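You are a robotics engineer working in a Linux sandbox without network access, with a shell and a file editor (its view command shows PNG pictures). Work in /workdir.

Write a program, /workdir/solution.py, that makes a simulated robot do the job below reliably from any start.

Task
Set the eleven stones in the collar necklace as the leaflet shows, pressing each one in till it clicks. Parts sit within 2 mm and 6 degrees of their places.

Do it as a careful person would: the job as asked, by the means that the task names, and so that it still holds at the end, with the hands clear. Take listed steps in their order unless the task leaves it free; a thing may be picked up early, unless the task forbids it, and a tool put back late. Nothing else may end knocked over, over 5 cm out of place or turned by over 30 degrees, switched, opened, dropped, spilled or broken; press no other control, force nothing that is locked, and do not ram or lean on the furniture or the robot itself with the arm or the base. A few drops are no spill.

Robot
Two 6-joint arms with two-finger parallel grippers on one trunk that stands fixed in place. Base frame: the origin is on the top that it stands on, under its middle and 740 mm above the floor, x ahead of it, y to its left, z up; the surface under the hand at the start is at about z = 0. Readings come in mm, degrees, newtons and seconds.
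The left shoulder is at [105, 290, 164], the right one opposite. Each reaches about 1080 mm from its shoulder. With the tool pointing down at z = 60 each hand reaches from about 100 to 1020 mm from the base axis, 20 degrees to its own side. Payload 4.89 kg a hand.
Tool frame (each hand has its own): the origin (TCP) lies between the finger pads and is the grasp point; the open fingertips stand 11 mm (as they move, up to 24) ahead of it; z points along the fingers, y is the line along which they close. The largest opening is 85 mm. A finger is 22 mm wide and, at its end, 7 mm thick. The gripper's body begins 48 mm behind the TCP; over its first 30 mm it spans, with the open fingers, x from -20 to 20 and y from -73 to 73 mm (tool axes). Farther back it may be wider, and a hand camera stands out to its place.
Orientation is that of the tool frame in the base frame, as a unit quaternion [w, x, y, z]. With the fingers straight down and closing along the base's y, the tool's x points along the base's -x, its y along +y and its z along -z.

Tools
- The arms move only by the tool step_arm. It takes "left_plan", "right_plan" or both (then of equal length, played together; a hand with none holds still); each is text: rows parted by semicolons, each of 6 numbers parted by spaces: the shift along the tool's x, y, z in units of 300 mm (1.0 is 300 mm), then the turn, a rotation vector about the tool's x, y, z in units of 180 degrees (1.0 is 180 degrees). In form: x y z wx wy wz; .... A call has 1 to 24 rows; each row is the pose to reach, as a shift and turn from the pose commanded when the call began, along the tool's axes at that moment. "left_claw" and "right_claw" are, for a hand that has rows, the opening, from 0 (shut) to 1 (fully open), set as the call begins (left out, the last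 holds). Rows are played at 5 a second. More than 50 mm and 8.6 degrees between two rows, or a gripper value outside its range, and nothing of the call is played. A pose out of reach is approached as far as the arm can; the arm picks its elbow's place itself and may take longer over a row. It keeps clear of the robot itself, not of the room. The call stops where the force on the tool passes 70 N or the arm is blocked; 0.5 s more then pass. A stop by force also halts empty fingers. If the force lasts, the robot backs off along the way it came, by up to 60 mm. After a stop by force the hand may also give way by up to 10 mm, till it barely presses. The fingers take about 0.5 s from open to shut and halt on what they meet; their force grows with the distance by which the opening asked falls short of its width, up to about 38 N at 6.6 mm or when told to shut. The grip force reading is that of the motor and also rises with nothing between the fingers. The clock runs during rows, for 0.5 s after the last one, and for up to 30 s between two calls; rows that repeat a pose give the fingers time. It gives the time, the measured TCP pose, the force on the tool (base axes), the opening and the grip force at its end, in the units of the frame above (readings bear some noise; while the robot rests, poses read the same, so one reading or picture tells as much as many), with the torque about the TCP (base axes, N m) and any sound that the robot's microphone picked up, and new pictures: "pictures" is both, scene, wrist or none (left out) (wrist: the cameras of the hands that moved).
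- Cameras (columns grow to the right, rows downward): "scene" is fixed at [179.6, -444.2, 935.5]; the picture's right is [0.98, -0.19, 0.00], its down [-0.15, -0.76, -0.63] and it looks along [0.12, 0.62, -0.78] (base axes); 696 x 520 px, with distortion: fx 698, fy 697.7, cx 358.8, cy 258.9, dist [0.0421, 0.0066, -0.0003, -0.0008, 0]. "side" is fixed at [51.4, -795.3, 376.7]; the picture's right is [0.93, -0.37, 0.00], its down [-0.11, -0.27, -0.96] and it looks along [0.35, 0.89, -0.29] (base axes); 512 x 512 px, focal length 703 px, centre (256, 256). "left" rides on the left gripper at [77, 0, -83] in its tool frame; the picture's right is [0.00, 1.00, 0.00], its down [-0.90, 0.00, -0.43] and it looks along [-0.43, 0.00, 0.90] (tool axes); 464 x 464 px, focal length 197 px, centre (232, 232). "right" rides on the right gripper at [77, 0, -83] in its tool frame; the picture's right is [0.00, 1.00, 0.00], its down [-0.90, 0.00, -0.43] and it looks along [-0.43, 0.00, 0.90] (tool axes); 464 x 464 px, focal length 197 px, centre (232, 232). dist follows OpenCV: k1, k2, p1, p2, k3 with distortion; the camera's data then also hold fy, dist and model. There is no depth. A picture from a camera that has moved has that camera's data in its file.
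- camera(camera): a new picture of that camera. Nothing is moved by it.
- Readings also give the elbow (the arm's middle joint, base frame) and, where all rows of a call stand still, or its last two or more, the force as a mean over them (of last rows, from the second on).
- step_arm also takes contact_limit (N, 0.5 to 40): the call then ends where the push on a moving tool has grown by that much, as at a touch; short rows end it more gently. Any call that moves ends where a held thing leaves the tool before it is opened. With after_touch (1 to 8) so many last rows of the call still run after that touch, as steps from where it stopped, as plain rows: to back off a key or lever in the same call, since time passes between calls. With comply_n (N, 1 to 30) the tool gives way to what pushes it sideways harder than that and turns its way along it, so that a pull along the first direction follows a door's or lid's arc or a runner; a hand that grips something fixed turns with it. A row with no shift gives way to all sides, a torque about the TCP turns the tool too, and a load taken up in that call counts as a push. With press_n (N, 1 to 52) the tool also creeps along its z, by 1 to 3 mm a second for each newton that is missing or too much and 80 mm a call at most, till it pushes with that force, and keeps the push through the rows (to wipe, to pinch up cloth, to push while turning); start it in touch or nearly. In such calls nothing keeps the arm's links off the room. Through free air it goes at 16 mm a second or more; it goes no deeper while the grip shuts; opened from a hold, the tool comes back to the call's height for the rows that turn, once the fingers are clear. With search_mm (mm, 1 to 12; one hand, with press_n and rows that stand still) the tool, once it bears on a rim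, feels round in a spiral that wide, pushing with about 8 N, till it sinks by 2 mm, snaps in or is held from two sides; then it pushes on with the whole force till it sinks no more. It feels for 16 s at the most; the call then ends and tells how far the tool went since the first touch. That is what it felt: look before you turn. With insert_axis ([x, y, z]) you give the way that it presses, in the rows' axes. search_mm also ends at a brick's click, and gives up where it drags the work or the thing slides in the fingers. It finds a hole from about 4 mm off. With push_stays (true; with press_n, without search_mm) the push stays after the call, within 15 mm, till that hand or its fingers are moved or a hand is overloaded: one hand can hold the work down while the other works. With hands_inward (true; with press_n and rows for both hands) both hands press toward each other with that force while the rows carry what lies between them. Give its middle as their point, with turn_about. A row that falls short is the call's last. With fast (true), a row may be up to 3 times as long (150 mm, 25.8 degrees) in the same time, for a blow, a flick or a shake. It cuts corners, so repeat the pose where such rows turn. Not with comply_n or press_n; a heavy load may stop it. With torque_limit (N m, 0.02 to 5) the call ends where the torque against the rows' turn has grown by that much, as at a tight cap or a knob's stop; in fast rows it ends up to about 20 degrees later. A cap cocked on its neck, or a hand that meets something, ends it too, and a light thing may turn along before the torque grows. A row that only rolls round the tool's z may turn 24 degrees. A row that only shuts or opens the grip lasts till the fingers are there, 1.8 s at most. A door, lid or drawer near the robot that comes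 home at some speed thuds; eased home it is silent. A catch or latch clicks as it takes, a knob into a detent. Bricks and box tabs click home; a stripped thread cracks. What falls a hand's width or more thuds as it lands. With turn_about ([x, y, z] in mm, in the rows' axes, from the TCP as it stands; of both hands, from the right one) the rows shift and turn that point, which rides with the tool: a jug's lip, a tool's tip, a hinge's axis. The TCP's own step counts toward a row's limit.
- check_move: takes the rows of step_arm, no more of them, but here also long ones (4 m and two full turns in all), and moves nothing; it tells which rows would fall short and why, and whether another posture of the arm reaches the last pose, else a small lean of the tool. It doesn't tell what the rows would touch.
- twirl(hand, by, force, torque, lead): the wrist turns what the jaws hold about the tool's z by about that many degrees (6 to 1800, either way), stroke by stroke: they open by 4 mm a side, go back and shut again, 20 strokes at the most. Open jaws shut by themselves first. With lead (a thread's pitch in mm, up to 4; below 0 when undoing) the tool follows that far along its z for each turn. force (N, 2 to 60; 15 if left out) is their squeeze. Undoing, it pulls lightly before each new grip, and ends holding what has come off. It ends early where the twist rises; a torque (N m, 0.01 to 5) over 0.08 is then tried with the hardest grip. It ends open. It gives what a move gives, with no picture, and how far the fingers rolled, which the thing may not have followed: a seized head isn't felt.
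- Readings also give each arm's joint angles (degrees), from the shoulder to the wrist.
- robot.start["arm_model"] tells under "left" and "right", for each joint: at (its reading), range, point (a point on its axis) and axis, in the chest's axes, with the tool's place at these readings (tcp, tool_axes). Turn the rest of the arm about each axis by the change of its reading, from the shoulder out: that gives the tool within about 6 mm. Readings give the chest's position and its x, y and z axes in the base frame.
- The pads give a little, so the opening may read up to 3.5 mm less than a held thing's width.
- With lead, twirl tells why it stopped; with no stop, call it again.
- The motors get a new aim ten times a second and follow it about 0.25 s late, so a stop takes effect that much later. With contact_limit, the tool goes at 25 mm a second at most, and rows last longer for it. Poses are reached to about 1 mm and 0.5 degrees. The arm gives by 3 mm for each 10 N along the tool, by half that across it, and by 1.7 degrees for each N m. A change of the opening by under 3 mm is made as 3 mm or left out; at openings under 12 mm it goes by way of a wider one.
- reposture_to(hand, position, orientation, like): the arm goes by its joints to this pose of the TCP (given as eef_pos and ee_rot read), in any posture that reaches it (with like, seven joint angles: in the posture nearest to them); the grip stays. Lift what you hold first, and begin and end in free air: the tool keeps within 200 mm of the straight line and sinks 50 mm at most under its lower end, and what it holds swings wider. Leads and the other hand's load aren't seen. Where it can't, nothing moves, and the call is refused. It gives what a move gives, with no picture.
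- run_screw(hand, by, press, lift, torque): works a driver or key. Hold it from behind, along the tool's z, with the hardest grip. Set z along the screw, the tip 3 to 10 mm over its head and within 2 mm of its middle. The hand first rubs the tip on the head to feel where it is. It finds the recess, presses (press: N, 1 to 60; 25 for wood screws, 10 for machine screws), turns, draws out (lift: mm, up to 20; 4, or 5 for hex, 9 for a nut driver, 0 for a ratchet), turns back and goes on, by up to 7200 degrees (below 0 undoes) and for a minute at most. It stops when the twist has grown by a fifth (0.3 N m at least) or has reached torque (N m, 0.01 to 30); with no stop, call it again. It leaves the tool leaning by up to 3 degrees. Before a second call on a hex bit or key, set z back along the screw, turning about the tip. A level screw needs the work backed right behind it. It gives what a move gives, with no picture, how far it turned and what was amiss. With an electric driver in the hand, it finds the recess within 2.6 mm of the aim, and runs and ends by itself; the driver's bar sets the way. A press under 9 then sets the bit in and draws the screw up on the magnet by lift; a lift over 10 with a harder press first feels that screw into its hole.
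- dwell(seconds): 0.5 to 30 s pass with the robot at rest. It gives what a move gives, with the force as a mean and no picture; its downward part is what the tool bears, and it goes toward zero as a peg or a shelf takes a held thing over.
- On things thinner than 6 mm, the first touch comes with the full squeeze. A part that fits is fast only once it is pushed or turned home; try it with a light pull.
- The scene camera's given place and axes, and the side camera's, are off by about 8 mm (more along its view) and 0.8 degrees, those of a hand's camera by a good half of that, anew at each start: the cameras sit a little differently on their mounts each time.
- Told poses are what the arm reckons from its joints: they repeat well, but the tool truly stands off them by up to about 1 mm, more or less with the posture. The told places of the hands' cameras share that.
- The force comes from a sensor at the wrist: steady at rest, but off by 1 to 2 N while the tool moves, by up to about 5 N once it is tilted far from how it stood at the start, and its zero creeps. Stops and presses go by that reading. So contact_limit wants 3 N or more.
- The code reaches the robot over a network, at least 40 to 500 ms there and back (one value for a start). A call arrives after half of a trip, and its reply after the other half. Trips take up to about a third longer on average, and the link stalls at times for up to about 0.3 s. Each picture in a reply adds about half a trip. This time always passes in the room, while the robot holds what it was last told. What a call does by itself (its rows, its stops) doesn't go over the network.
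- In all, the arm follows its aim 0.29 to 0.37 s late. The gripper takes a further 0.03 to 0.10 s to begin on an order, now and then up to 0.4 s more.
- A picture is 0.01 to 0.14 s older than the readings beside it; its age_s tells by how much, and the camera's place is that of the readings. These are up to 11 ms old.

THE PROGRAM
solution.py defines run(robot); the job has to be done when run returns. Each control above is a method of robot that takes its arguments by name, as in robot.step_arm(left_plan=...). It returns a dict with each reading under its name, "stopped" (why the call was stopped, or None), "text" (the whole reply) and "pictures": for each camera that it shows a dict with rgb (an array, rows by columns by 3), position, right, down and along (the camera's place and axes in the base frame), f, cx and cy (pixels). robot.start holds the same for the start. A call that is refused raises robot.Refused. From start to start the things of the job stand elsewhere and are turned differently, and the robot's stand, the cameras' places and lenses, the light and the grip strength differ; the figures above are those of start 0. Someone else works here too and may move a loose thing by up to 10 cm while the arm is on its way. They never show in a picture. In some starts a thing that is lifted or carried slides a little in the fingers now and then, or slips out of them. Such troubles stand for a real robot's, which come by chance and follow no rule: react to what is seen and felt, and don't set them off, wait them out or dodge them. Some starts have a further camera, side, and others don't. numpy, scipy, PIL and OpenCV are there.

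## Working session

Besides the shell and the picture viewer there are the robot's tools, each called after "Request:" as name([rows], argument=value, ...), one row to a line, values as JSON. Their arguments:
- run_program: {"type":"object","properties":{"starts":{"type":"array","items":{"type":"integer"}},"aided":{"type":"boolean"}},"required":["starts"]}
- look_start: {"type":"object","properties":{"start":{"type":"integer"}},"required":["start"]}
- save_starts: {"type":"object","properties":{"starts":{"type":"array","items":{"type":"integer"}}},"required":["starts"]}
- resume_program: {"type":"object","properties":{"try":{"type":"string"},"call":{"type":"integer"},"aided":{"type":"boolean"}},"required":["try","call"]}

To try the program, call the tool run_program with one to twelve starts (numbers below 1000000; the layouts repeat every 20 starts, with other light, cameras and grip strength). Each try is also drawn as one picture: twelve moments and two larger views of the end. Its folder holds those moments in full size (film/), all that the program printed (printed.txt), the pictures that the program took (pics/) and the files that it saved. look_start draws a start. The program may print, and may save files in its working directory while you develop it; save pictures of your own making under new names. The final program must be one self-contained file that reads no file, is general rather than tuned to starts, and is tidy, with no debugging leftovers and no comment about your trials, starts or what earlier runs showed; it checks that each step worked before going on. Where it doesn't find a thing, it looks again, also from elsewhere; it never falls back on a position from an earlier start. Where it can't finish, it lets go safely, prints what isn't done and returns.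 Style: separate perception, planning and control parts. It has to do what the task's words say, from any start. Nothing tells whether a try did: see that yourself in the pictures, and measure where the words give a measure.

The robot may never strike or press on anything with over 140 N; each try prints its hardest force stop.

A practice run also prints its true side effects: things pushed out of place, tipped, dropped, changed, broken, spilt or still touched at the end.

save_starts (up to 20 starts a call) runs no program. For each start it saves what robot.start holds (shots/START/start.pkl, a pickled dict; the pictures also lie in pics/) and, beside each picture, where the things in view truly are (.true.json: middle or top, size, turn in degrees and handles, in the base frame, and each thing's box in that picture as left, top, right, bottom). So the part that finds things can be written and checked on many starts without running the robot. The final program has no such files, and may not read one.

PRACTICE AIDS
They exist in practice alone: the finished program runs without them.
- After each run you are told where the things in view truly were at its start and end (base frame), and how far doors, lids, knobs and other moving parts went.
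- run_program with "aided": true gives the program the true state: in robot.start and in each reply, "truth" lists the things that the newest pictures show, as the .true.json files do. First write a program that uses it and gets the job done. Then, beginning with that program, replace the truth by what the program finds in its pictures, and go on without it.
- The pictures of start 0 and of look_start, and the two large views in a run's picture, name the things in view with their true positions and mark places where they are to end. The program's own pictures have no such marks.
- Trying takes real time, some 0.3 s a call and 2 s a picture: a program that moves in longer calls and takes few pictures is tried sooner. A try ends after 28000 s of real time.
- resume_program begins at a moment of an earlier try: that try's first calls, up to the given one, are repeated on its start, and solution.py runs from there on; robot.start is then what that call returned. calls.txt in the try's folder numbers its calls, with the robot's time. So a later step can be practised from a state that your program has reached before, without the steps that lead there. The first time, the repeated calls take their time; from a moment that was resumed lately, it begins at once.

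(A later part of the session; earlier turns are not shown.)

```bash
cd /workdir && ls && wc -l src/*.py dbg.py && cat mk.sh && cat src/00_head.py src/10_views.py
```

```text
a1.py
a2.py
a3.py
a4.py
ba1.py
build.py
d1.py
dbg.py
devlib.py
ds.py
e1.py
e2.py
e3.py
e4.py
e5.py
ed.py
geo.py
lib.py
m1.py
m2.py
mk.sh
mont.py
pics
rec.py
runs
shots
solution.py
src
start0
t1.py
t2.py
t3.py
t4.py
t5.py
t6.py
t7.py
t8.py
tmp
  258 src/00_head.py
  191 src/10_views.py
  335 src/12_stones.py
   55 src/14_collar.py
  253 src/20_planning.py
  198 src/22_grasps.py
   94 src/30_arm.py
  320 src/32_job.py
   69 dbg.py
 1773 total
#!/bin/sh
P="src/00_head.py src/10_views.py src/12_stones.py src/14_collar.py src/20_planning.py src/22_grasps.py src/30_arm.py src/32_job.py"
python3 build.py lib.py $P
if [ "$1" = final ]; then python3 build.py solution.py $P; else python3 build.py solution.py $P dbg.py; fi
python3 -c "import ast;ast.parse(open('solution.py').read())"
"""Set the eleven stones in the collar necklace, in the order of its leaflet.

Perception  finds the board, leaflet, collar and stones with the hand cameras,
            which it first calibrates on the holes of the board's two rests.
Planning    chooses views, grasps, regrasps and routes that keep clear of all that.
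Control     carries them out, and checks each step by force, width, sound and sight.

Lengths are in mm, angles in degrees and forces in N, all in the robot's base frame.
"""
from dataclasses import dataclass, field, replace
from itertools import product

import cv2
import numpy as np
from scipy import ndimage, optimize
from scipy.spatial.transform import Rotation

# ======================================================================================
# The kit and the robot
# ======================================================================================


@dataclass(frozen=True)
class Kind:
    """A sort of stone: a gem in a round gold cup, with a stud under the cup."""
    name: str
    radius: float
    bearing: float  # of its seats round the collar, either way from the middle one
    colour: tuple  # hue, and least and greatest saturation, of its gem; None is white

    @property
    def gem_radius(self):
        return self.radius - 1.0

    @property
    def gem_height(self):
        return 0.35 * self.radius + 1.3

    @property
    def bearings(self):
        return (self.bearing, -self.bearing) if self.bearing else (0.0,)

    def height(self, tilt):
        """How high its middle lies when it touches level ground at this tilt."""
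        sin, cos = np.sin(np.radians(tilt)), np.cos(np.radians(tilt))
        return max(self.radius * sin + CUP_HALF * abs(cos), STUD_RADIUS * sin + (CUP_HALF + STUD_LENGTH) * cos,
                   np.hypot(self.gem_radius * sin, self.gem_height * cos) - CUP_HALF * cos)


# In the order of the leaflet's steps: from the middle of the collar to its ends.
KINDS = (
    Kind("carnelian", 14.0, 0.0, (2, 0.42, 0.8)),
    Kind("turquoise", 12.0, 26.0, (180, 0.42, 0.8)),
    Kind("moonstone", 11.0, 49.5, None),
    Kind("lapis", 10.0, 71.6, (229, 0.38, 0.75)),
    Kind("amber", 9.0, 92.1, (29, 0.47, 0.8)),
    Kind("jade", 8.0, 111.1, (133, 0.28, 0.6)),
)
SEATS = tuple((kind, bearing) for kind in KINDS for bearing in kind.bearings)
CUP_HALF = 4.2  # a stone's place is the middle of its cup
STUD_LENGTH, STUD_RADIUS = 4.0, 2.4

# Places on the setting board are given from its middle.
BOARD_HALF, BOARD_TOP = (120.0, 255.0), 12.0
REST_MIDDLES, REST_HALF, REST_TOP = ((-12.0, 187.5), (-12.0, -187.5)), (84.0, 53.0), 19.0
REST_HOLES = np.array([(x, y, REST_TOP) for y in (-215, -160, 160, 215) for x in (-70, -12, 46)])
PINS = ((-45, 0), (-64, 59), (-64, -59), (31, 89.5), (31, -89.5), (61, 47), (61, -47), (74, 60), (74, -60))
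PIN_RADIUS, PIN_TOP = 2.4, 19.0
COLLAR_MIDDLE, COLLAR_RADIUS, COLLAR_END = (12.0, 0.0, 0.0), 78.1, 155.4
PLATE_HALF_WIDTHS = ((0, 110, 132, 158), (17.5, 10.8, 6.5, 4.3))  # by bearing
PLATE_TOP, SEAT_TOP, SEAT_BRIM, HOLE_RADIUS = 14.5, 18.2, 0.75, 3.4
LEAFLET_HALF, LEAFLET_LENGTH, LEAFLET_LEAN = 210.0, 297.0, 27.0

SIDE = {"left": 1, "right": -1}
FULL_OPENING = 85.0
PAD_HALF, PAD_THICKNESS = 11.0, 7.0
ARM_GIVE = 0.37  # mm for each N along the tool
CAMERA_PLACE = np.array([77.0, 0.0, -83.0])
CAMERA_AXES = Rotation.from_matrix([[0, -0.9019, -0.4319], [1, 0, 0], [0, -0.4319, 0.9019]]).as_matrix()
UP = np.array([0.0, 0.0, 1.0])
TOOL_DOWN = np.diag([-1.0, 1.0, -1.0])


def fingertip(opening):
    """How far the fingertips stand ahead of the TCP at this opening."""
    return np.sqrt(57.15 ** 2 - (opening / 2 - 5.8) ** 2) - 32.8


# ======================================================================================
# Geometry
# ======================================================================================


def unit(v):
    return v / np.maximum(np.linalg.norm(v, axis=-1, keepdims=True), 1e-9)


def dot(a, b):
    return np.sum(a * b, axis=-1)


def angle_between(a, b):
    return np.degrees(np.arccos(np.clip(dot(unit(a), unit(b)), -1, 1)))


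def turn(axis, degrees):
    """Rotation matrices about unit axes; both arguments may be batches."""
    vector = np.asarray(axis, float) * np.radians(degrees)[..., None]
    return Rotation.from_rotvec(vector.reshape(-1, 3)).as_matrix().reshape(vector.shape + (3,))


def swing(a, b):
    """The smallest rotations that take the directions a to the directions b."""
    return turn(unit(np.cross(a, b)), angle_between(a, b))


def apply(rotation, v):
    return np.einsum("...ij,...j->...i", rotation, v)


def transposed(rotation):
    return np.swapaxes(rotation, -1, -2)


def rotation_size(rotation):
    return np.degrees(np.arccos(np.clip((np.einsum("...ii->...", rotation) - 1) / 2, -1, 1)))


def heading(degrees):
    a = np.radians(degrees)
    return np.stack([np.cos(a), np.sin(a), np.zeros_like(a)], axis=-1)


def tool_turned(yaw, pitch=0.0):
    """The tool pointing down, pitched about its closing line and then yawed."""
    return turn(UP, yaw) @ turn([0, 1, 0], pitch) @ TOOL_DOWN


@dataclass
class Pose:
    """A place and an orientation, or a batch of them."""
    p: np.ndarray
    R: np.ndarray

    def __getitem__(self, index):
        return Pose(self.p[index], self.R[index])

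    def shifted(self, by):
        return Pose(self.p + by, self.R)

    def to_base(self, local):
        return self.p + apply(self.R, np.asarray(local, float))

    def to_local(self, point):
        return apply(transposed(self.R), point - self.p)

    @staticmethod
    def flat(x, y, yaw, z=0.0):
        return Pose(np.array([x, y, z], float), turn(UP, yaw))

    @staticmethod
    def batch(poses):
        return Pose(np.array([q.p for q in poses]), np.array([q.R for q in poses]))

    @property
    def yaw(self):
        return np.degrees(np.arctan2(self.R[1, 0], self.R[0, 0]))


def at_height(xy, z):
    xy = np.asarray(xy, float)
    return np.concatenate([xy[..., :2], np.broadcast_to(z, xy.shape[:-1])[..., None]], axis=-1)


@dataclass(eq=False)
class Stone:
    kind: Kind
    centre: np.ndarray
    axis: np.ndarray  # from the stud to the gem
    score: float = 0.0  # how far the pictures bear it out, up to 1
    seat: float = None  # the bearing of the seat that it has clicked into
    gauged: bool = False  # whether the fingers have measured its size

    @property
    def is_set(self):
        return self.seat is not None

    @property
    def tilt(self):
        return float(angle_between(self.axis, UP))


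def on_collar(bearing, z, radius=COLLAR_RADIUS):
    """A point in the collar's own frame."""
    return at_height(-heading(-np.asarray(bearing, float)) * np.asarray(radius)[..., None], z)


@dataclass
class Scene:
    """What is known of the things on the table."""
    board: Pose = None
    collar: Pose = None  # the middle of its circle
    leaflet: Pose = None  # the middle of its lower edge, with z up along the sheet
    stones: list = field(default_factory=list)

    @property
    def loose(self):
        return [stone for stone in self.stones if not stone.is_set]

    def others(self, stone):
        return [other for other in self.stones if other is not stone]

    def free_seats(self, kind):
        return [bearing for bearing in kind.bearings if all(stone.seat != bearing for stone in self.stones)]

    def seated(self, bearing):
        """Where the middle of a stone lies when it is home in this seat."""
        return self.collar.to_base(on_collar(bearing, SEAT_TOP + CUP_HALF))

    def place_collar(self, pose):
        self.collar = pose
        for stone in self.stones:
            if stone.is_set:
                stone.centre, stone.axis = self.seated(stone.seat), UP


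@dataclass(frozen=True)
class Hold:
    """How a stone lies between the pads, which press on the side of its cup."""
    kind: Kind
    angle: float  # of its axis about the closing line; at 0 the gem faces the palm
    aside: float  # of its middle, along the tool's x
    depth: float  # of its middle, behind the fingertips

    @property
    def width(self):
        return 2 * self.kind.radius

    @property
    def centre(self):
        return np.array([self.aside, 0.0, fingertip(self.width) - self.depth])

    @property
    def axis(self):
        return -turn([0, 1, 0], self.angle)[:, 2]

    @property
    def purchase(self):
        """The length of the cup's side that the pads surely cover."""
        line = self.centre + np.linspace(-CUP_HALF, CUP_HALF, 43)[:, None] * self.axis
        beyond = np.column_stack([np.abs(line[:, 0]) - PAD_HALF, line[:, 2] - fingertip(self.width)]) + 3.5
        return 2 * CUP_HALF * np.mean(np.linalg.norm(np.maximum(beyond, 0), axis=1) < 3.0)

    def tool_poses(self, centres, axes, closings):
        """Tool poses that hold a stone so, for batches of its place, its axis and the closing line."""
        axes, closings = np.broadcast_arrays(axes, closings)
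        R = np.stack([np.cross(axes, closings), closings, -axes], axis=-1) @ turn([0, 1, 0], -self.angle)
        return Pose(centres - apply(R, self.centre), R)


# ======================================================================================
# Perception: pictures, the board and the cameras
# ======================================================================================

NEAREST_SEEN = 15.0


def sample(image, pixels):
    """The image's values at a batch of pixel places; 0 outside it."""
    flat = pixels.reshape(-1, 2).astype(np.float32)
    padded = np.resize(flat, (-(-len(flat) // 1024), 1024, 2))
    values = cv2.remap(image, padded, None, cv2.INTER_LINEAR)
    return values.reshape(-1, *image.shape[2:])[:len(flat)].reshape(pixels.shape[:-1] + image.shape[2:])


def grid(xs, ys, z):
    return at_height(np.stack(np.meshgrid(xs, ys, indexing="ij"), axis=-1), z)


class Pinhole:
    """A camera: its pose, its focal length and the pixel on its axis."""

    def __init__(self, camera, f, centre):
        self.camera, self.f, self.centre = camera, f, centre

    def project(self, points):
        local = (points - self.camera.p) @ self.camera.R
        return self.centre + self.f * local[..., :2] / np.maximum(local[..., 2:], 1.0)

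    def paint(self, image, points, value, wider=0):
        """Fills the outline of a convex body in an image."""
        points = points.reshape(-1, 3)
        ahead = (points - self.camera.p) @ self.camera.R[:, 2] - NEAREST_SEEN
        front, back = ahead > 0, ahead <= 0
        if not front.any():
            return
        share = ahead[front, None] / (ahead[front, None] - ahead[back])
        cuts = points[front, None] + share[..., None] * (points[back] - points[front, None])
        points = np.vstack([points[front], cuts.reshape(-1, 3)])
        hull = cv2.convexHull(np.round(self.project(points) * 8).astype(np.int32))
        cv2.fillConvexPoly(image, hull, value, shift=3)
        if wider:
            cv2.polylines(image, [hull], True, value, 2 * wider, shift=3)


class View(Pinhole):
    """A picture of a hand's camera, with the place that it was taken from."""

    def __init__(self, picture, tcp, opening, mount):
        super().__init__(None, picture["f"], np.array([picture["cx"], picture["cy"]]) - 0.5)
        told = Rotation.from_matrix(np.column_stack([picture["right"], picture["down"], picture["along"]]))
        self.tool = Pose(np.array(tcp, float), told.as_matrix() @ CAMERA_AXES.T)
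        self.rgb, self.opening = picture["rgb"].astype(np.float32), opening
        self.gains = self.labels = self.seen = None
        self.set_mount(mount)

    def set_mount(self, mount):
        """The mount is the camera's pose in the tool's frame."""
        self.camera = Pose(self.tool.to_base(mount.p), self.tool.R @ mount.R)

    def unhidden(self, wider=4):
        """1 where the picture shows the scene, 0 where it shows the hand."""
        mask = np.zeros(self.rgb.shape[:2], np.float32)
        mask[2:int(0.78 * len(mask)), 2:-2] = 1
        tip, inner = fingertip(self.opening), self.opening / 2
        pad = list(product((-PAD_HALF, PAD_HALF), (inner, inner + 14), (tip, tip - 40)))
        links = list(product((-18, 18), (inner - 3, inner + 20), [tip - 34])) + list(product((-20, 20), (8, 75), [-62]))
        for side, part in product((1, -1), (pad, links)):
            self.paint(mask, self.tool.to_base(np.array(part) * (1, side, 1)), 0, wider)
        return mask


def warmth(rgb):
    """How much redder than blue a colour is, from -1 to 1."""
    return (rgb[..., 0] - rgb[..., 2]) / (rgb[..., 0] + rgb[..., 2] + 20)


def find_board(views):
    """The board's pose to within some mm: two bright wooden rests with dark felt round them."""
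    step = 4.0
    xs, ys = np.arange(0, 720, step), np.arange(-620, 620, step)
    total = np.zeros((2, len(xs), len(ys)), np.float32)
    for view in views:
        pixels = view.project(grid(xs, ys, REST_TOP))
        seen, rgb = sample(view.unhidden(20), pixels), sample(view.rgb, pixels)
        total += seen * np.stack([4 * warmth(rgb) + np.log(rgb[..., 0] + 10), np.ones_like(seen)])
    woodiness = np.where(total[1] > 0.5, total[0] / np.maximum(total[1], 0.5), total[0].sum() / total[1].sum())
    around = grid(np.arange(-220, 221, step), np.arange(-300, 301, step), REST_TOP)
    best = (-1.0, None)
    for yaw in np.arange(-30.0, 30.1, 2.0):
        local = around @ turn(UP, yaw)
        off_rest = np.minimum(*(np.max(np.abs(local[..., :2] - m) - REST_HALF, axis=-1) for m in REST_MIDDLES))
        pattern = (off_rest < 0).astype(np.float32)
        match = cv2.matchTemplate(woodiness.astype(np.float32), pattern, cv2.TM_CCOEFF_NORMED,
                                  mask=(off_rest < 14).astype(np.float32))
        i, j = np.unravel_index(np.nanargmax(np.where(np.isfinite(match), match, -1)), match.shape)
        if match[i, j] > best[0]:
            best = (match[i, j], Pose.flat(xs[i] + 220, ys[j] + 300, yaw))
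    return best[1] if best[0] > 0.5 else None


def find_hole(view, seen, guess, window):
    """The pixel at which a rest's hole appears, near where it should be, or None."""
    step = 0.4
    offsets = np.arange(-window - 9, window + 9, step)
    places = guess + grid(offsets, offsets, 0.0)
    pixels = view.project(places)
    red = sample(view.rgb[..., 0], pixels)
    darkness = 1 - cv2.GaussianBlur(red, (0, 0), 1.5 / step) / (cv2.GaussianBlur(red, (0, 0), 5 / step) + 1)
    darkness *= ndimage.minimum_filter(sample(seen, pixels), 40, mode="constant") > 0.9
    peaks = np.argwhere((darkness == ndimage.maximum_filter(darkness, 15)) & (darkness > 0.1))
    for peak in sorted(map(tuple, peaks), key=lambda peak: -darkness[peak])[:6]:
        distance = np.linalg.norm(places - places[peak], axis=-1)
        ring = red[(distance > 5.5) & (distance < 8)]
        wood = np.median(ring)
        if ring.min() > 0.72 * wood and ring.max() < 1.3 * wood and red[distance < 2.5].mean() < 0.8 * wood:
            weight = np.clip((0.88 * wood - red) / (0.25 * wood), 0, 1) * (distance < 5.2)
            return view.project(np.tensordot(weight, places, 2) / weight.sum())
    return None


def calibrate(views, board):
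    """A camera's mount and the board's pose, from the rests' holes in the camera's views; or None."""
    spread = np.array([6.0] * 3 + [0.01] * 3 + [30.0, 30.0, 5.0, 1.0])

    def model(q):
        mount = Pose(CAMERA_PLACE + q[:3], CAMERA_AXES @ Rotation.from_rotvec(q[3:6]).as_matrix())
        for view in views:
            view.set_mount(mount)
        return mount, Pose.flat(board.p[0] + q[6], board.p[1] + q[7], board.yaw + q[8], q[9])

    def misses(q):
        holes = model(q)[1].to_base(REST_HOLES)
        return np.concatenate([view.project(holes[i]) - pixel for view, i, pixel in found] + [0.2 * q / spread])

    q = np.zeros(10)
    for window, margin, scale in ((20, 20, 2.0), (5, 4, 0.25)):
        holes, found = model(q)[1].to_base(REST_HOLES), []
        for view in views:
            seen = view.unhidden(margin)
            for i in np.flatnonzero(np.linalg.norm(holes - view.camera.p, axis=1) < 330):
                pixel = find_hole(view, seen, holes[i], window)
                if pixel is not None:
                    found.append((view, i, pixel))
        if len(found) < 16:
            return None
        for loss in ("soft_l1", "cauchy"):
            q = optimize.least_squares(misses, q, x_scale=spread, loss=loss, f_scale=scale).x
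    return model(q) if np.median(np.abs(misses(q)[:-10])) < 0.5 else None


def edge_strength(view, seen, starts, ends, count):
    """How sharply the picture changes across straight lines, at points along them."""
    share = np.linspace(0.03, 0.97, count)[:, None]
    points = starts[..., None, :] + share * (ends - starts)[..., None, :]
    pixels = view.project(points)
    along = unit(view.project(points + 0.01 * (ends - starts)[..., None, :]) - pixels)
    across = 1.5 * along[..., ::-1] * (1, -1)
    brightness = cv2.GaussianBlur(np.log(view.rgb.mean(axis=-1) + 10), (0, 0), 0.8)
    step = sample(brightness, pixels + across) - sample(brightness, pixels - across)
    return np.clip(step, -0.15, 0.15) * (sample(seen, pixels) > 0.99)


def find_leaflet(views, board):
    """The pose of the leaflet, which leans back behind the board, from the edges of its sheet."""
    masks = [view.unhidden(6) for view in views]

    def poses(table):
        R = turn(UP, board.yaw + table[:, 2]) @ turn([0, 1, 0], LEAFLET_LEAN)
        return Pose(board.to_base(at_height(table[:, :2], 0.0)), R)

    def fit(table, edges):
        sheet, score = poses(table), 0.0
        for (a, b), (view, seen) in product(edges, zip(views, masks)):
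            steps = edge_strength(view, seen, sheet.to_base(a), sheet.to_base(b), 24)
            score += np.abs(steps.reshape(len(table), 3, 8).sum(axis=2)).sum(axis=1)
        return score

    corners = [(0, y, z) for y, z in ((-LEAFLET_HALF, LEAFLET_LENGTH), (-LEAFLET_HALF, 0),
                                      (LEAFLET_HALF, 0), (LEAFLET_HALF, LEAFLET_LENGTH))]
    edges = list(zip(corners, corners[1:]))
    feet = np.array(list(product(np.arange(BOARD_HALF[0] + 4, 260, 1.5), [0.0], np.arange(-12, 12.1, 0.4))))
    score = fit(feet, edges[1:2]).reshape(-1, 61)
    peaks = np.flatnonzero(score == ndimage.maximum_filter(score, 5))
    feet = feet[peaks[np.argsort(-score.ravel()[peaks])[:8]]]
    slide = np.arange(-200, 200, 2.0)
    table = np.concatenate([np.column_stack([x - slide * np.tan(np.radians(yaw)), slide, yaw + 0 * slide])
                            for x, _, yaw in feet])
    return poses(table)[np.argmax(fit(table, edges))]
```

```bash
cd /workdir && cat src/12_stones.py
```

```text
# ======================================================================================
# Perception: the stones
# ======================================================================================

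TABLE, FELT, WOOD, PLATE, SILVER, PAPER, PRINT = range(7)
GOLD_COLOUR, WOOD_COLOUR, GREY_COLOUR = (43, 0.35, 0.65), (34, 0.17, 0.38), (35, -0.2, 0.12)
FELT_TINT = np.array([0.955, 1.0, 1.1])
ROUND = heading(np.arange(0, 360, 22.5))


def block(middle, half, low, high):
    return np.array([(middle[0] + x * half[0], middle[1] + y * half[1], z)
                     for x, y, z in product((-1, 1), (-1, 1), (low, high))])


def drum(place, radius, low, high):
    return np.concatenate([at_height(place[:2] + radius * ROUND[:, :2], z) for z in (low, high)])


def stone_hull(stone):
    rings = ((-CUP_HALF - STUD_LENGTH, STUD_RADIUS), (-CUP_HALF, stone.kind.radius), (CUP_HALF + 1, stone.kind.radius),
             (CUP_HALF + stone.kind.gem_height, 0.55 * stone.kind.radius))
    frame = Pose(stone.centre, swing(UP, unit(stone.axis + 1e-4)))
    return frame.to_base(np.concatenate([at_height(radius * ROUND, z) for z, radius in rings]))


def backdrop(view, scene):
    """What each pixel would show if there were no stones."""
    labels = np.full(view.rgb.shape[:2], TABLE, np.uint8)
    bands = [(PAPER, -3, 20)] + [(PRINT, z, z + 40) for z in np.arange(20, LEAFLET_LENGTH, 40)]
    for (label, low, high), y in product(bands, np.arange(-0.875, 1, 0.25) * LEAFLET_HALF):
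        view.paint(labels, scene.leaflet.to_base(block((0, y), (0, LEAFLET_HALF / 8 + 8), low, high)), label)
    strips = [(0, y) for y in np.arange(-0.9, 1, 0.2) * BOARD_HALF[1]]
    for strip in strips:
        view.paint(labels, scene.board.to_base(block(strip, (BOARD_HALF[0], BOARD_HALF[1] / 10), 0, BOARD_TOP)), WOOD)
    for x, y in strips:
        inside = block((x, y * 0.988), (BOARD_HALF[0] - 3, BOARD_HALF[1] / 10), BOARD_TOP, BOARD_TOP)
        view.paint(labels, scene.board.to_base(inside), FELT)
    for middle in REST_MIDDLES:
        view.paint(labels, scene.board.to_base(block(middle, REST_HALF, BOARD_TOP, REST_TOP)), WOOD)
    bearings = np.linspace(-COLLAR_END - 4, COLLAR_END + 4, 33)
    half = np.interp(np.abs(bearings), *PLATE_HALF_WIDTHS)
    plate = np.stack([on_collar(bearings, z, COLLAR_RADIUS + side * half)
                      for side, z in product((-1, 1), (BOARD_TOP, PLATE_TOP + 1))], axis=1)
    for piece in zip(plate, plate[1:]):
        view.paint(labels, scene.collar.to_base(piece), PLATE)
    for kind, bearing in SEATS:
        seat = drum(on_collar(bearing, 0), kind.radius + SEAT_BRIM, PLATE_TOP, SEAT_TOP)
        view.paint(labels, scene.collar.to_base(seat), SILVER)
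    for pin in PINS:
        view.paint(labels, scene.board.to_base(drum(np.array(pin), PIN_RADIUS, BOARD_TOP, PIN_TOP)), SILVER)
    return labels


def colour_misfit(chroma, clipped, colour, glossy):
    """How unlikely each pixel is on a surface of this colour; gloss and glare wash a colour out."""
    hue, least, greatest = colour
    turned = chroma * np.complex64(np.exp(-1j * np.radians(hue)))
    along, aside = turned.real, turned.imag
    misfit = (aside / 0.045) ** 2 / 2 + ((along - np.clip(along, least, greatest)) / 0.05) ** 2 / 2
    aside = aside - clipped * np.clip(aside, 0, 0.3 * np.abs(along))  # overexposure turns warm hues yellow
    washed = (aside / 0.06) ** 2 / 2 + ((along - np.clip(along, 0, greatest)) / 0.08) ** 2 / 2
    return np.minimum(np.minimum(misfit, washed + np.where(clipped, 0.0, 2.2 if glossy else 6.0)), 6.0)


def white_balance(views, scene):
    """The gains that give the felt its true tint in one camera's views."""
    felt = np.concatenate([view.rgb[(backdrop(view, scene) == FELT) & (view.unhidden() > 0)] for view in views])
    return np.float32(FELT_TINT / np.median(felt / (felt[:, 1:2] + 0.1), axis=0))


def prepared(view, scene, gains):
    """The view, with what is needed to find stones and the collar in it."""
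    view.gains, view.labels = gains, backdrop(view, scene)
    view.seen = view.unhidden(2) * (view.labels != PRINT)
    return view


def weigh_pixels(rgb, gains, labels, ground):
    """For gold and for each gem, how far each pixel speaks for it (1) or for the backdrop (-1).

    The look of table, felt and wood is learnt from the pixels marked as ground.
    """
    clipped, rgb = rgb.max(axis=-1) > 247, rgb * gains
    red, green, blue = np.moveaxis(rgb / (rgb.max(axis=-1, keepdims=True) + 10), -1, 0)
    chroma, level = red - (green + blue) / 2 + np.complex64(0.866j) * (green - blue), np.log(rgb[..., 1] + 10)
    grey, gold = colour_misfit(chroma, clipped, GREY_COLOUR, False), colour_misfit(chroma, clipped, GOLD_COLOUR, True)
    options = {TABLE: grey, FELT: grey, WOOD: colour_misfit(chroma, clipped, WOOD_COLOUR, False),
               PLATE: gold, SILVER: np.minimum(grey, gold + 1), PAPER: grey}
    background, dull = np.full_like(level, 4.0), np.zeros_like(level)
    for label, misfit in options.items():
        here, known = labels == label, (labels == label) & ground
        if label in (TABLE, FELT, WOOD) and known.sum() > 150:
            own = np.median(chroma[known].real) + 1j * np.median(chroma[known].imag)
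            misfit = np.minimum(misfit, (np.abs(chroma - own) / 0.05) ** 2 / 2)
        if label in (TABLE, FELT) and known.sum() > 150:
            usual, high = np.percentile(level[known], (50, 92))
            misfit = misfit + 3 * np.clip((level - high - 0.08) / 0.15, 0, 1)
            dull[here] = np.clip((usual + 0.3 - level[here]) / 0.15, 0, 1)
        near = cv2.dilate(here.astype(np.uint8), np.ones((5, 5))) > 0
        background = np.where(near, np.minimum(background, misfit), background)
    misfits = {kind.name: colour_misfit(chroma, clipped, kind.colour, True) if kind.colour
               else grey + 1.4 * dull * ~clipped for kind in KINDS}
    return {name: np.clip((background - misfit) / 2, -1, 1) for name, misfit in {**misfits, "gold": gold}.items()}


def edge_tensor(rgb):
    """Per pixel, the products of the colour gradient's two parts: xx, xy and yy."""
    smooth = cv2.GaussianBlur(np.log(rgb + 25), (0, 0), 0.7)
    gx, gy = (cv2.Sobel(smooth, cv2.CV_32F, *order) / 8 for order in ((1, 0), (0, 1)))
    return np.stack([(a * b).mean(axis=-1) for a, b in ((gx, gx), (gx, gy), (gy, gy))], axis=-1)


def sharpness(tensor, pixels, along):
    """How clear an edge (0 to 1) runs through these pixels in these unit directions."""
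    t, x, y = sample(tensor, pixels), along[..., 0], along[..., 1]
    slope = np.sqrt(np.maximum(t[..., 0] * y * y - 2 * t[..., 1] * x * y + t[..., 2] * x * x, 0))
    return slope / (slope + 0.12)


class Patch(Pinhole):
    """The evidence round one place, as if the camera looked straight at it.

    Sums over a region are taken along its outline, through a field whose divergence is the evidence.
    """
    SIZE, STEP = 128, 0.5

    def __init__(self, view, place, others):
        sight = place - view.camera.p
        camera = Pose(view.camera.p, swing(view.camera.R[:, 2], unit(sight)) @ view.camera.R)
        super().__init__(camera, np.linalg.norm(sight) / self.STEP, np.full(2, self.SIZE / 2))
        offsets = np.arange(self.SIZE) - self.SIZE / 2
        rays = np.swapaxes(grid(offsets, offsets, self.f), 0, 1)
        pixels = view.project(camera.to_base(rays * self.STEP))
        self.seen = np.floor(sample(view.seen, pixels) + 0.01)
        self.rgb = sample(view.rgb, pixels)
        labels = cv2.remap(view.labels, pixels.astype(np.float32), None, cv2.INTER_NEAREST)
        for stone in others:
            if np.linalg.norm(stone.centre - camera.p) > np.linalg.norm(sight) + 20:
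                self.paint(labels, stone_hull(stone), PLATE)
            else:
                self.paint(self.seen, stone_hull(stone), 0, 1)
        ground = (self.seen > 0) & (np.hypot(rays[..., 0], rays[..., 1]) * self.STEP > 17)
        self.evidence = {**weigh_pixels(self.rgb, view.gains, labels, ground), "area": 1.0}
        self.edges = edge_tensor(self.rgb) * self.seen[..., None]
        self.fields = {}

    def field(self, name):
        if name not in self.fields:
            values = self.seen * self.evidence[name]
            kx, ky = np.meshgrid(np.fft.rfftfreq(self.SIZE), np.fft.fftfreq(self.SIZE))
            square = kx ** 2 + ky ** 2
            spectrum = np.fft.rfft2(values) * np.exp(-14 * square) / (2j * np.pi * np.maximum(square, 1e-9))
            ramps = np.meshgrid(*[(np.arange(self.SIZE) - self.SIZE / 2) * values.mean() / 2] * 2)
            parts = [np.fft.irfft2(spectrum * k) + ramp for k, ramp in zip((kx, ky), ramps)]
            self.fields[name] = np.stack(parts, axis=-1).astype(np.float32)
        return self.fields[name]

    def sum(self, field, outline, edge_weight=0.0):
        """The evidence within outlines that run clockwise, in square mm, and that of edges along them."""
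        outline = np.clip(outline, 1, self.SIZE - 2)
        ahead = np.roll(outline, -1, axis=-2)
        edge, middle = (ahead - outline) * self.STEP, (ahead + outline) / 2
        flow = sample(field, middle) * self.STEP
        total = flow[..., 0] * edge[..., 1] - flow[..., 1] * edge[..., 0]
        if np.any(edge_weight):
            length = np.hypot(edge[..., 0], edge[..., 1]) + 1e-6
            total += edge_weight * length * (sharpness(self.edges, middle, edge / length[..., None]) - 0.25)
        return total.sum(axis=-1)

    def outlines(self, kind, centres, axes):
        """For a batch of stones: the outline of the whole, and that of the gem as far as it shows."""
        toward = unit(self.camera.p - centres)
        cos = dot(axes, toward)[:, None]
        across = unit(np.cross(axes, toward) + 1e-6 * self.camera.R[:, 0])
        upward, sin = np.cross(toward, across), np.sqrt(1 - np.minimum(cos ** 2, 1))
        far = np.cross(axes, across) * np.where(cos > 0, 1, -1)
        radius, gem, height = kind.radius, kind.gem_radius, kind.gem_height
        crown = (gem ** 2 * np.abs(cos) * far + height ** 2 * sin * axes) / np.hypot(gem * cos, height * sin)
        angles = np.linspace(0, np.pi, 15)[:, None]

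        def arc(level, width, bulge):
            middle = centres + level * axes
            return middle[:, None] - width * np.cos(angles) * across[:, None] + np.sin(angles) * bulge[:, None]

        rim, dome = arc(CUP_HALF, radius, radius * far), arc(CUP_HALF, gem, crown)
        foot, brim = arc(-CUP_HALF, radius, -radius * far), arc(CUP_HALF, gem, -gem * far)
        top = np.where(dot(dome - rim, upward[:, None])[..., None] > 0.35 * (radius - gem), dome, rim)
        sides = (rim[:, [0, -1]] + foot[:, [0, -1]]) / 2
        whole = np.concatenate([sides[:, :1], top, sides[:, 1:], foot[:, ::-1]], axis=1)
        shown = np.where(cos[..., None] > 0, np.concatenate([dome, brim[:, ::-1]], axis=1),
                         np.concatenate([top, rim[:, ::-1]], axis=1))
        return self.project(whole), self.project(shown), cos

    def score(self, kind, centres, axes, edge_weight):
        whole, gem, facing = self.outlines(kind, centres, axes)
        brim = (facing > 0) * (np.arange(gem.shape[1]) >= gem.shape[1] // 2)
        stud = self.project(centres - (CUP_HALF + 2.5) * axes)[:, None] + STUD_RADIUS / self.STEP * ROUND[::2, :2]
        return (self.sum(self.field("gold"), whole, edge_weight)
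                + self.sum(self.field(kind.name) - self.field("gold"), gem, edge_weight * brim)
                - np.clip(-4 * facing[:, 0] - 1.6, 0, 1.5) * self.sum(self.field("gold"), stud))

    def support(self, stone):
        """How far colours and outline bear a stone out, from about -1 to 1, and how much of it shows, in square mm."""
        place = (stone.kind, stone.centre[None], stone.axis[None])
        outline = self.outlines(*place)[0][0]
        area = max(self.sum(self.field("area"), outline), 0.0)
        edge = np.roll(outline, -1, axis=0) - outline
        middle, along = outline + edge / 2, unit(edge)
        sharp = np.max([sharpness(self.edges, middle + d * along[:, ::-1] * (1, -1), along) for d in range(-2, 3)], axis=0)
        length = np.linalg.norm(edge, axis=1) * sample(self.seen, middle)
        colours, edges = self.score(*place, 0.0)[0] / max(area, 60.0), (sharp - 0.3) @ length / max(length.sum(), 40.0)
        return 0.7 * colours + 1.5 * edges, area


def anneal(score, population, spread, rounds):
    """The best row near a population of rows, by breeding the best ones with a shrinking spread."""
    random = np.random.default_rng(0)
    values = score(population)
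    for share in np.geomspace(1, 0.06, rounds):
        best = np.argsort(-values)[:20]
        parents = population[best][np.minimum(random.geometric(0.14, 160), len(best)) - 1]
        children = parents + share * spread * random.standard_normal(parents.shape)
        population, values = np.vstack([population[best], children]), np.concatenate([values[best], score(children)])
    best = np.argsort(-values)[:8]
    return population[best].mean(axis=0), values[best].mean()


def fit_stone(views, place, kinds, others):
    """The stone near a place that best explains the views, or None if fewer than two show the place."""
    patches = [patch for patch in (Patch(view, place, others) for view in views) if patch.seen[44:84, 44:84].mean() > 0.3]
    if len(patches) < 2:
        return None
    random = np.random.default_rng(0)
    axes = np.vstack([random.standard_normal((450, 3)), 0.2 * random.standard_normal((150, 3)) + UP,
                      0.1 * random.standard_normal((80, 3)) - UP])
    guesses = np.hstack([place + random.standard_normal(axes.shape) * (3.0, 3.0, 2.5), unit(axes)])

    def scorer(kind, edge_weight):
        def score(rows):
            astray = np.maximum(np.linalg.norm(rows[:, :3] - place, axis=1) - 10, 0)
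            return sum(patch.score(kind, rows[:, :3], unit(rows[:, 3:]), edge_weight) - 60 * astray for patch in patches)
        return score

    spread = np.array([1.8] * 3 + [0.2] * 3)
    first = {kind: scorer(kind, 0.0)(guesses) for kind in kinds}
    lead = max(values.max() for values in first.values())
    fits = [(kind, *anneal(scorer(kind, 2.0), guesses[np.argsort(-values)[:30]], spread, 16))
            for kind, values in first.items() if values.max() >= lead - 0.35 * abs(lead)]
    kind, row, _ = max(fits, key=lambda fit: fit[2])
    stone = Stone(kind, row[:3], unit(row[3:]))
    supports, areas = np.transpose([patch.support(stone) for patch in patches])
    stone.score = supports @ areas / max(areas.sum(), 300.0)
    return stone


def confirmation(view, stone, others):
    """How far one view bears a stone out, from -1 to 1; 0 where it doesn't show the place."""
    return Patch(view, stone.centre, others).support(stone)[0]


def ground_height(scene, places):
    """The height of the table, the felt or a rest under these places."""
    local = scene.board.to_local(at_height(places, 0.0))[..., :2]
    on_rest = np.any([np.all(np.abs(local - middle) < REST_HALF, axis=-1) for middle in REST_MIDDLES], axis=0)
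    return np.where(on_rest, REST_TOP, np.where(np.all(np.abs(local) < BOARD_HALF, axis=-1), BOARD_TOP, 0.0))


def may_lie_there(scene, stone):
    """Whether a stone rests on something, and not inside the leaflet or the robot's post."""
    over = stone.centre[2] - stone.kind.height(stone.tilt)
    on_sheet = scene.leaflet.to_local(stone.centre)
    in_leaflet = on_sheet[0] > -5 and abs(on_sheet[1]) < LEAFLET_HALF
    return -4 < over < 34 and not in_leaflet and np.hypot(*stone.centre[:2]) > 70


def views_of(views, place, count):
    """The nearest views that show a place."""
    showing = [view for view in views if sample(view.seen, view.project(place + 7 * ROUND)).mean() > 0.7]
    return sorted(showing, key=lambda view: np.linalg.norm(view.camera.p - place))[:count]


def find_stones(views, scene, known):
    """The stones that these views show besides the known ones, the clearest first."""
    step = 2.0
    places = scene.board.to_base(grid(np.arange(-330, 290, step), np.arange(-450, 450, step), 0.0))
    places = at_height(places, ground_height(scene, places) + CUP_HALF + STUD_LENGTH + 3)
    total, count = np.zeros((2, *places.shape[:2]), np.float32)
    for view in views:
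        seen = view.seen.copy()
        for stone in known:
            view.paint(seen, stone_hull(stone), 0, 1)
        evidence = np.maximum.reduce(list(weigh_pixels(view.rgb, view.gains, view.labels, seen > 0).values()))
        pixels = view.project(places)
        weight = sample(seen, pixels) * (np.linalg.norm(places - view.camera.p, axis=-1) < 380)
        total += weight * sample(np.maximum(evidence, 0), pixels)
        count += weight
    likely = cv2.GaussianBlur(total / np.maximum(count, 2), (0, 0), 4 / step)
    peaks = np.argwhere((likely == ndimage.maximum_filter(likely, 9)) & (likely > 0.2))
    found = []
    for peak in sorted(map(tuple, peaks), key=lambda peak: -likely[peak])[:30]:
        place, others = places[peak] - 3 * UP, known + found
        if all(np.linalg.norm(place - other.centre) > other.kind.radius + 3 for other in others):
            stone = fit_stone(views_of(views, place, 4), place, KINDS, others)
            if stone and stone.score > 0.1 and may_lie_there(scene, stone):
                found.append(stone)
    return sorted(found, key=lambda stone: -stone.score)


def settled(scene, stone):
    """The stone as it must stand, if it was found nearly upright on level ground."""
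    height = ground_height(scene, stone.centre) + CUP_HALF + STUD_LENGTH
    if stone.tilt > 7 or abs(stone.centre[2] - height) > 1.8:
        return stone
    return replace(stone, axis=UP, centre=at_height(stone.centre, height + np.clip(stone.centre[2] - height, -0.8, 0.8)))


def fit_hold(view, hold, others):
    """How the stone lies in the hand now, given how it was taken, and how far the picture bears that out."""
    patch = Patch(view, view.tool.to_base(hold.centre), others)
    taken = np.array([hold.angle, hold.aside, hold.depth])

    def placed(rows):
        centres = np.column_stack([rows[:, 1], 0 * rows[:, 1], fingertip(hold.width) - rows[:, 2]])
        return view.tool.to_base(centres), apply(view.tool.R, -turn([0, 1, 0], rows[:, 0])[..., 2])

    def score(rows):
        return patch.score(hold.kind, *placed(rows), 2.0) - 6 * np.abs((rows - taken) / (6, 1, 1)).sum(axis=1)

    spread = np.array([12.0, 2.5, 2.5])
    row, _ = anneal(score, taken + spread * np.random.default_rng(0).standard_normal((500, 3)), spread / 3, 10)
    stone = Stone(hold.kind, *(batch[0] for batch in placed(row[None])))
    return Hold(hold.kind, *row), confirmation(view, stone, others)
```

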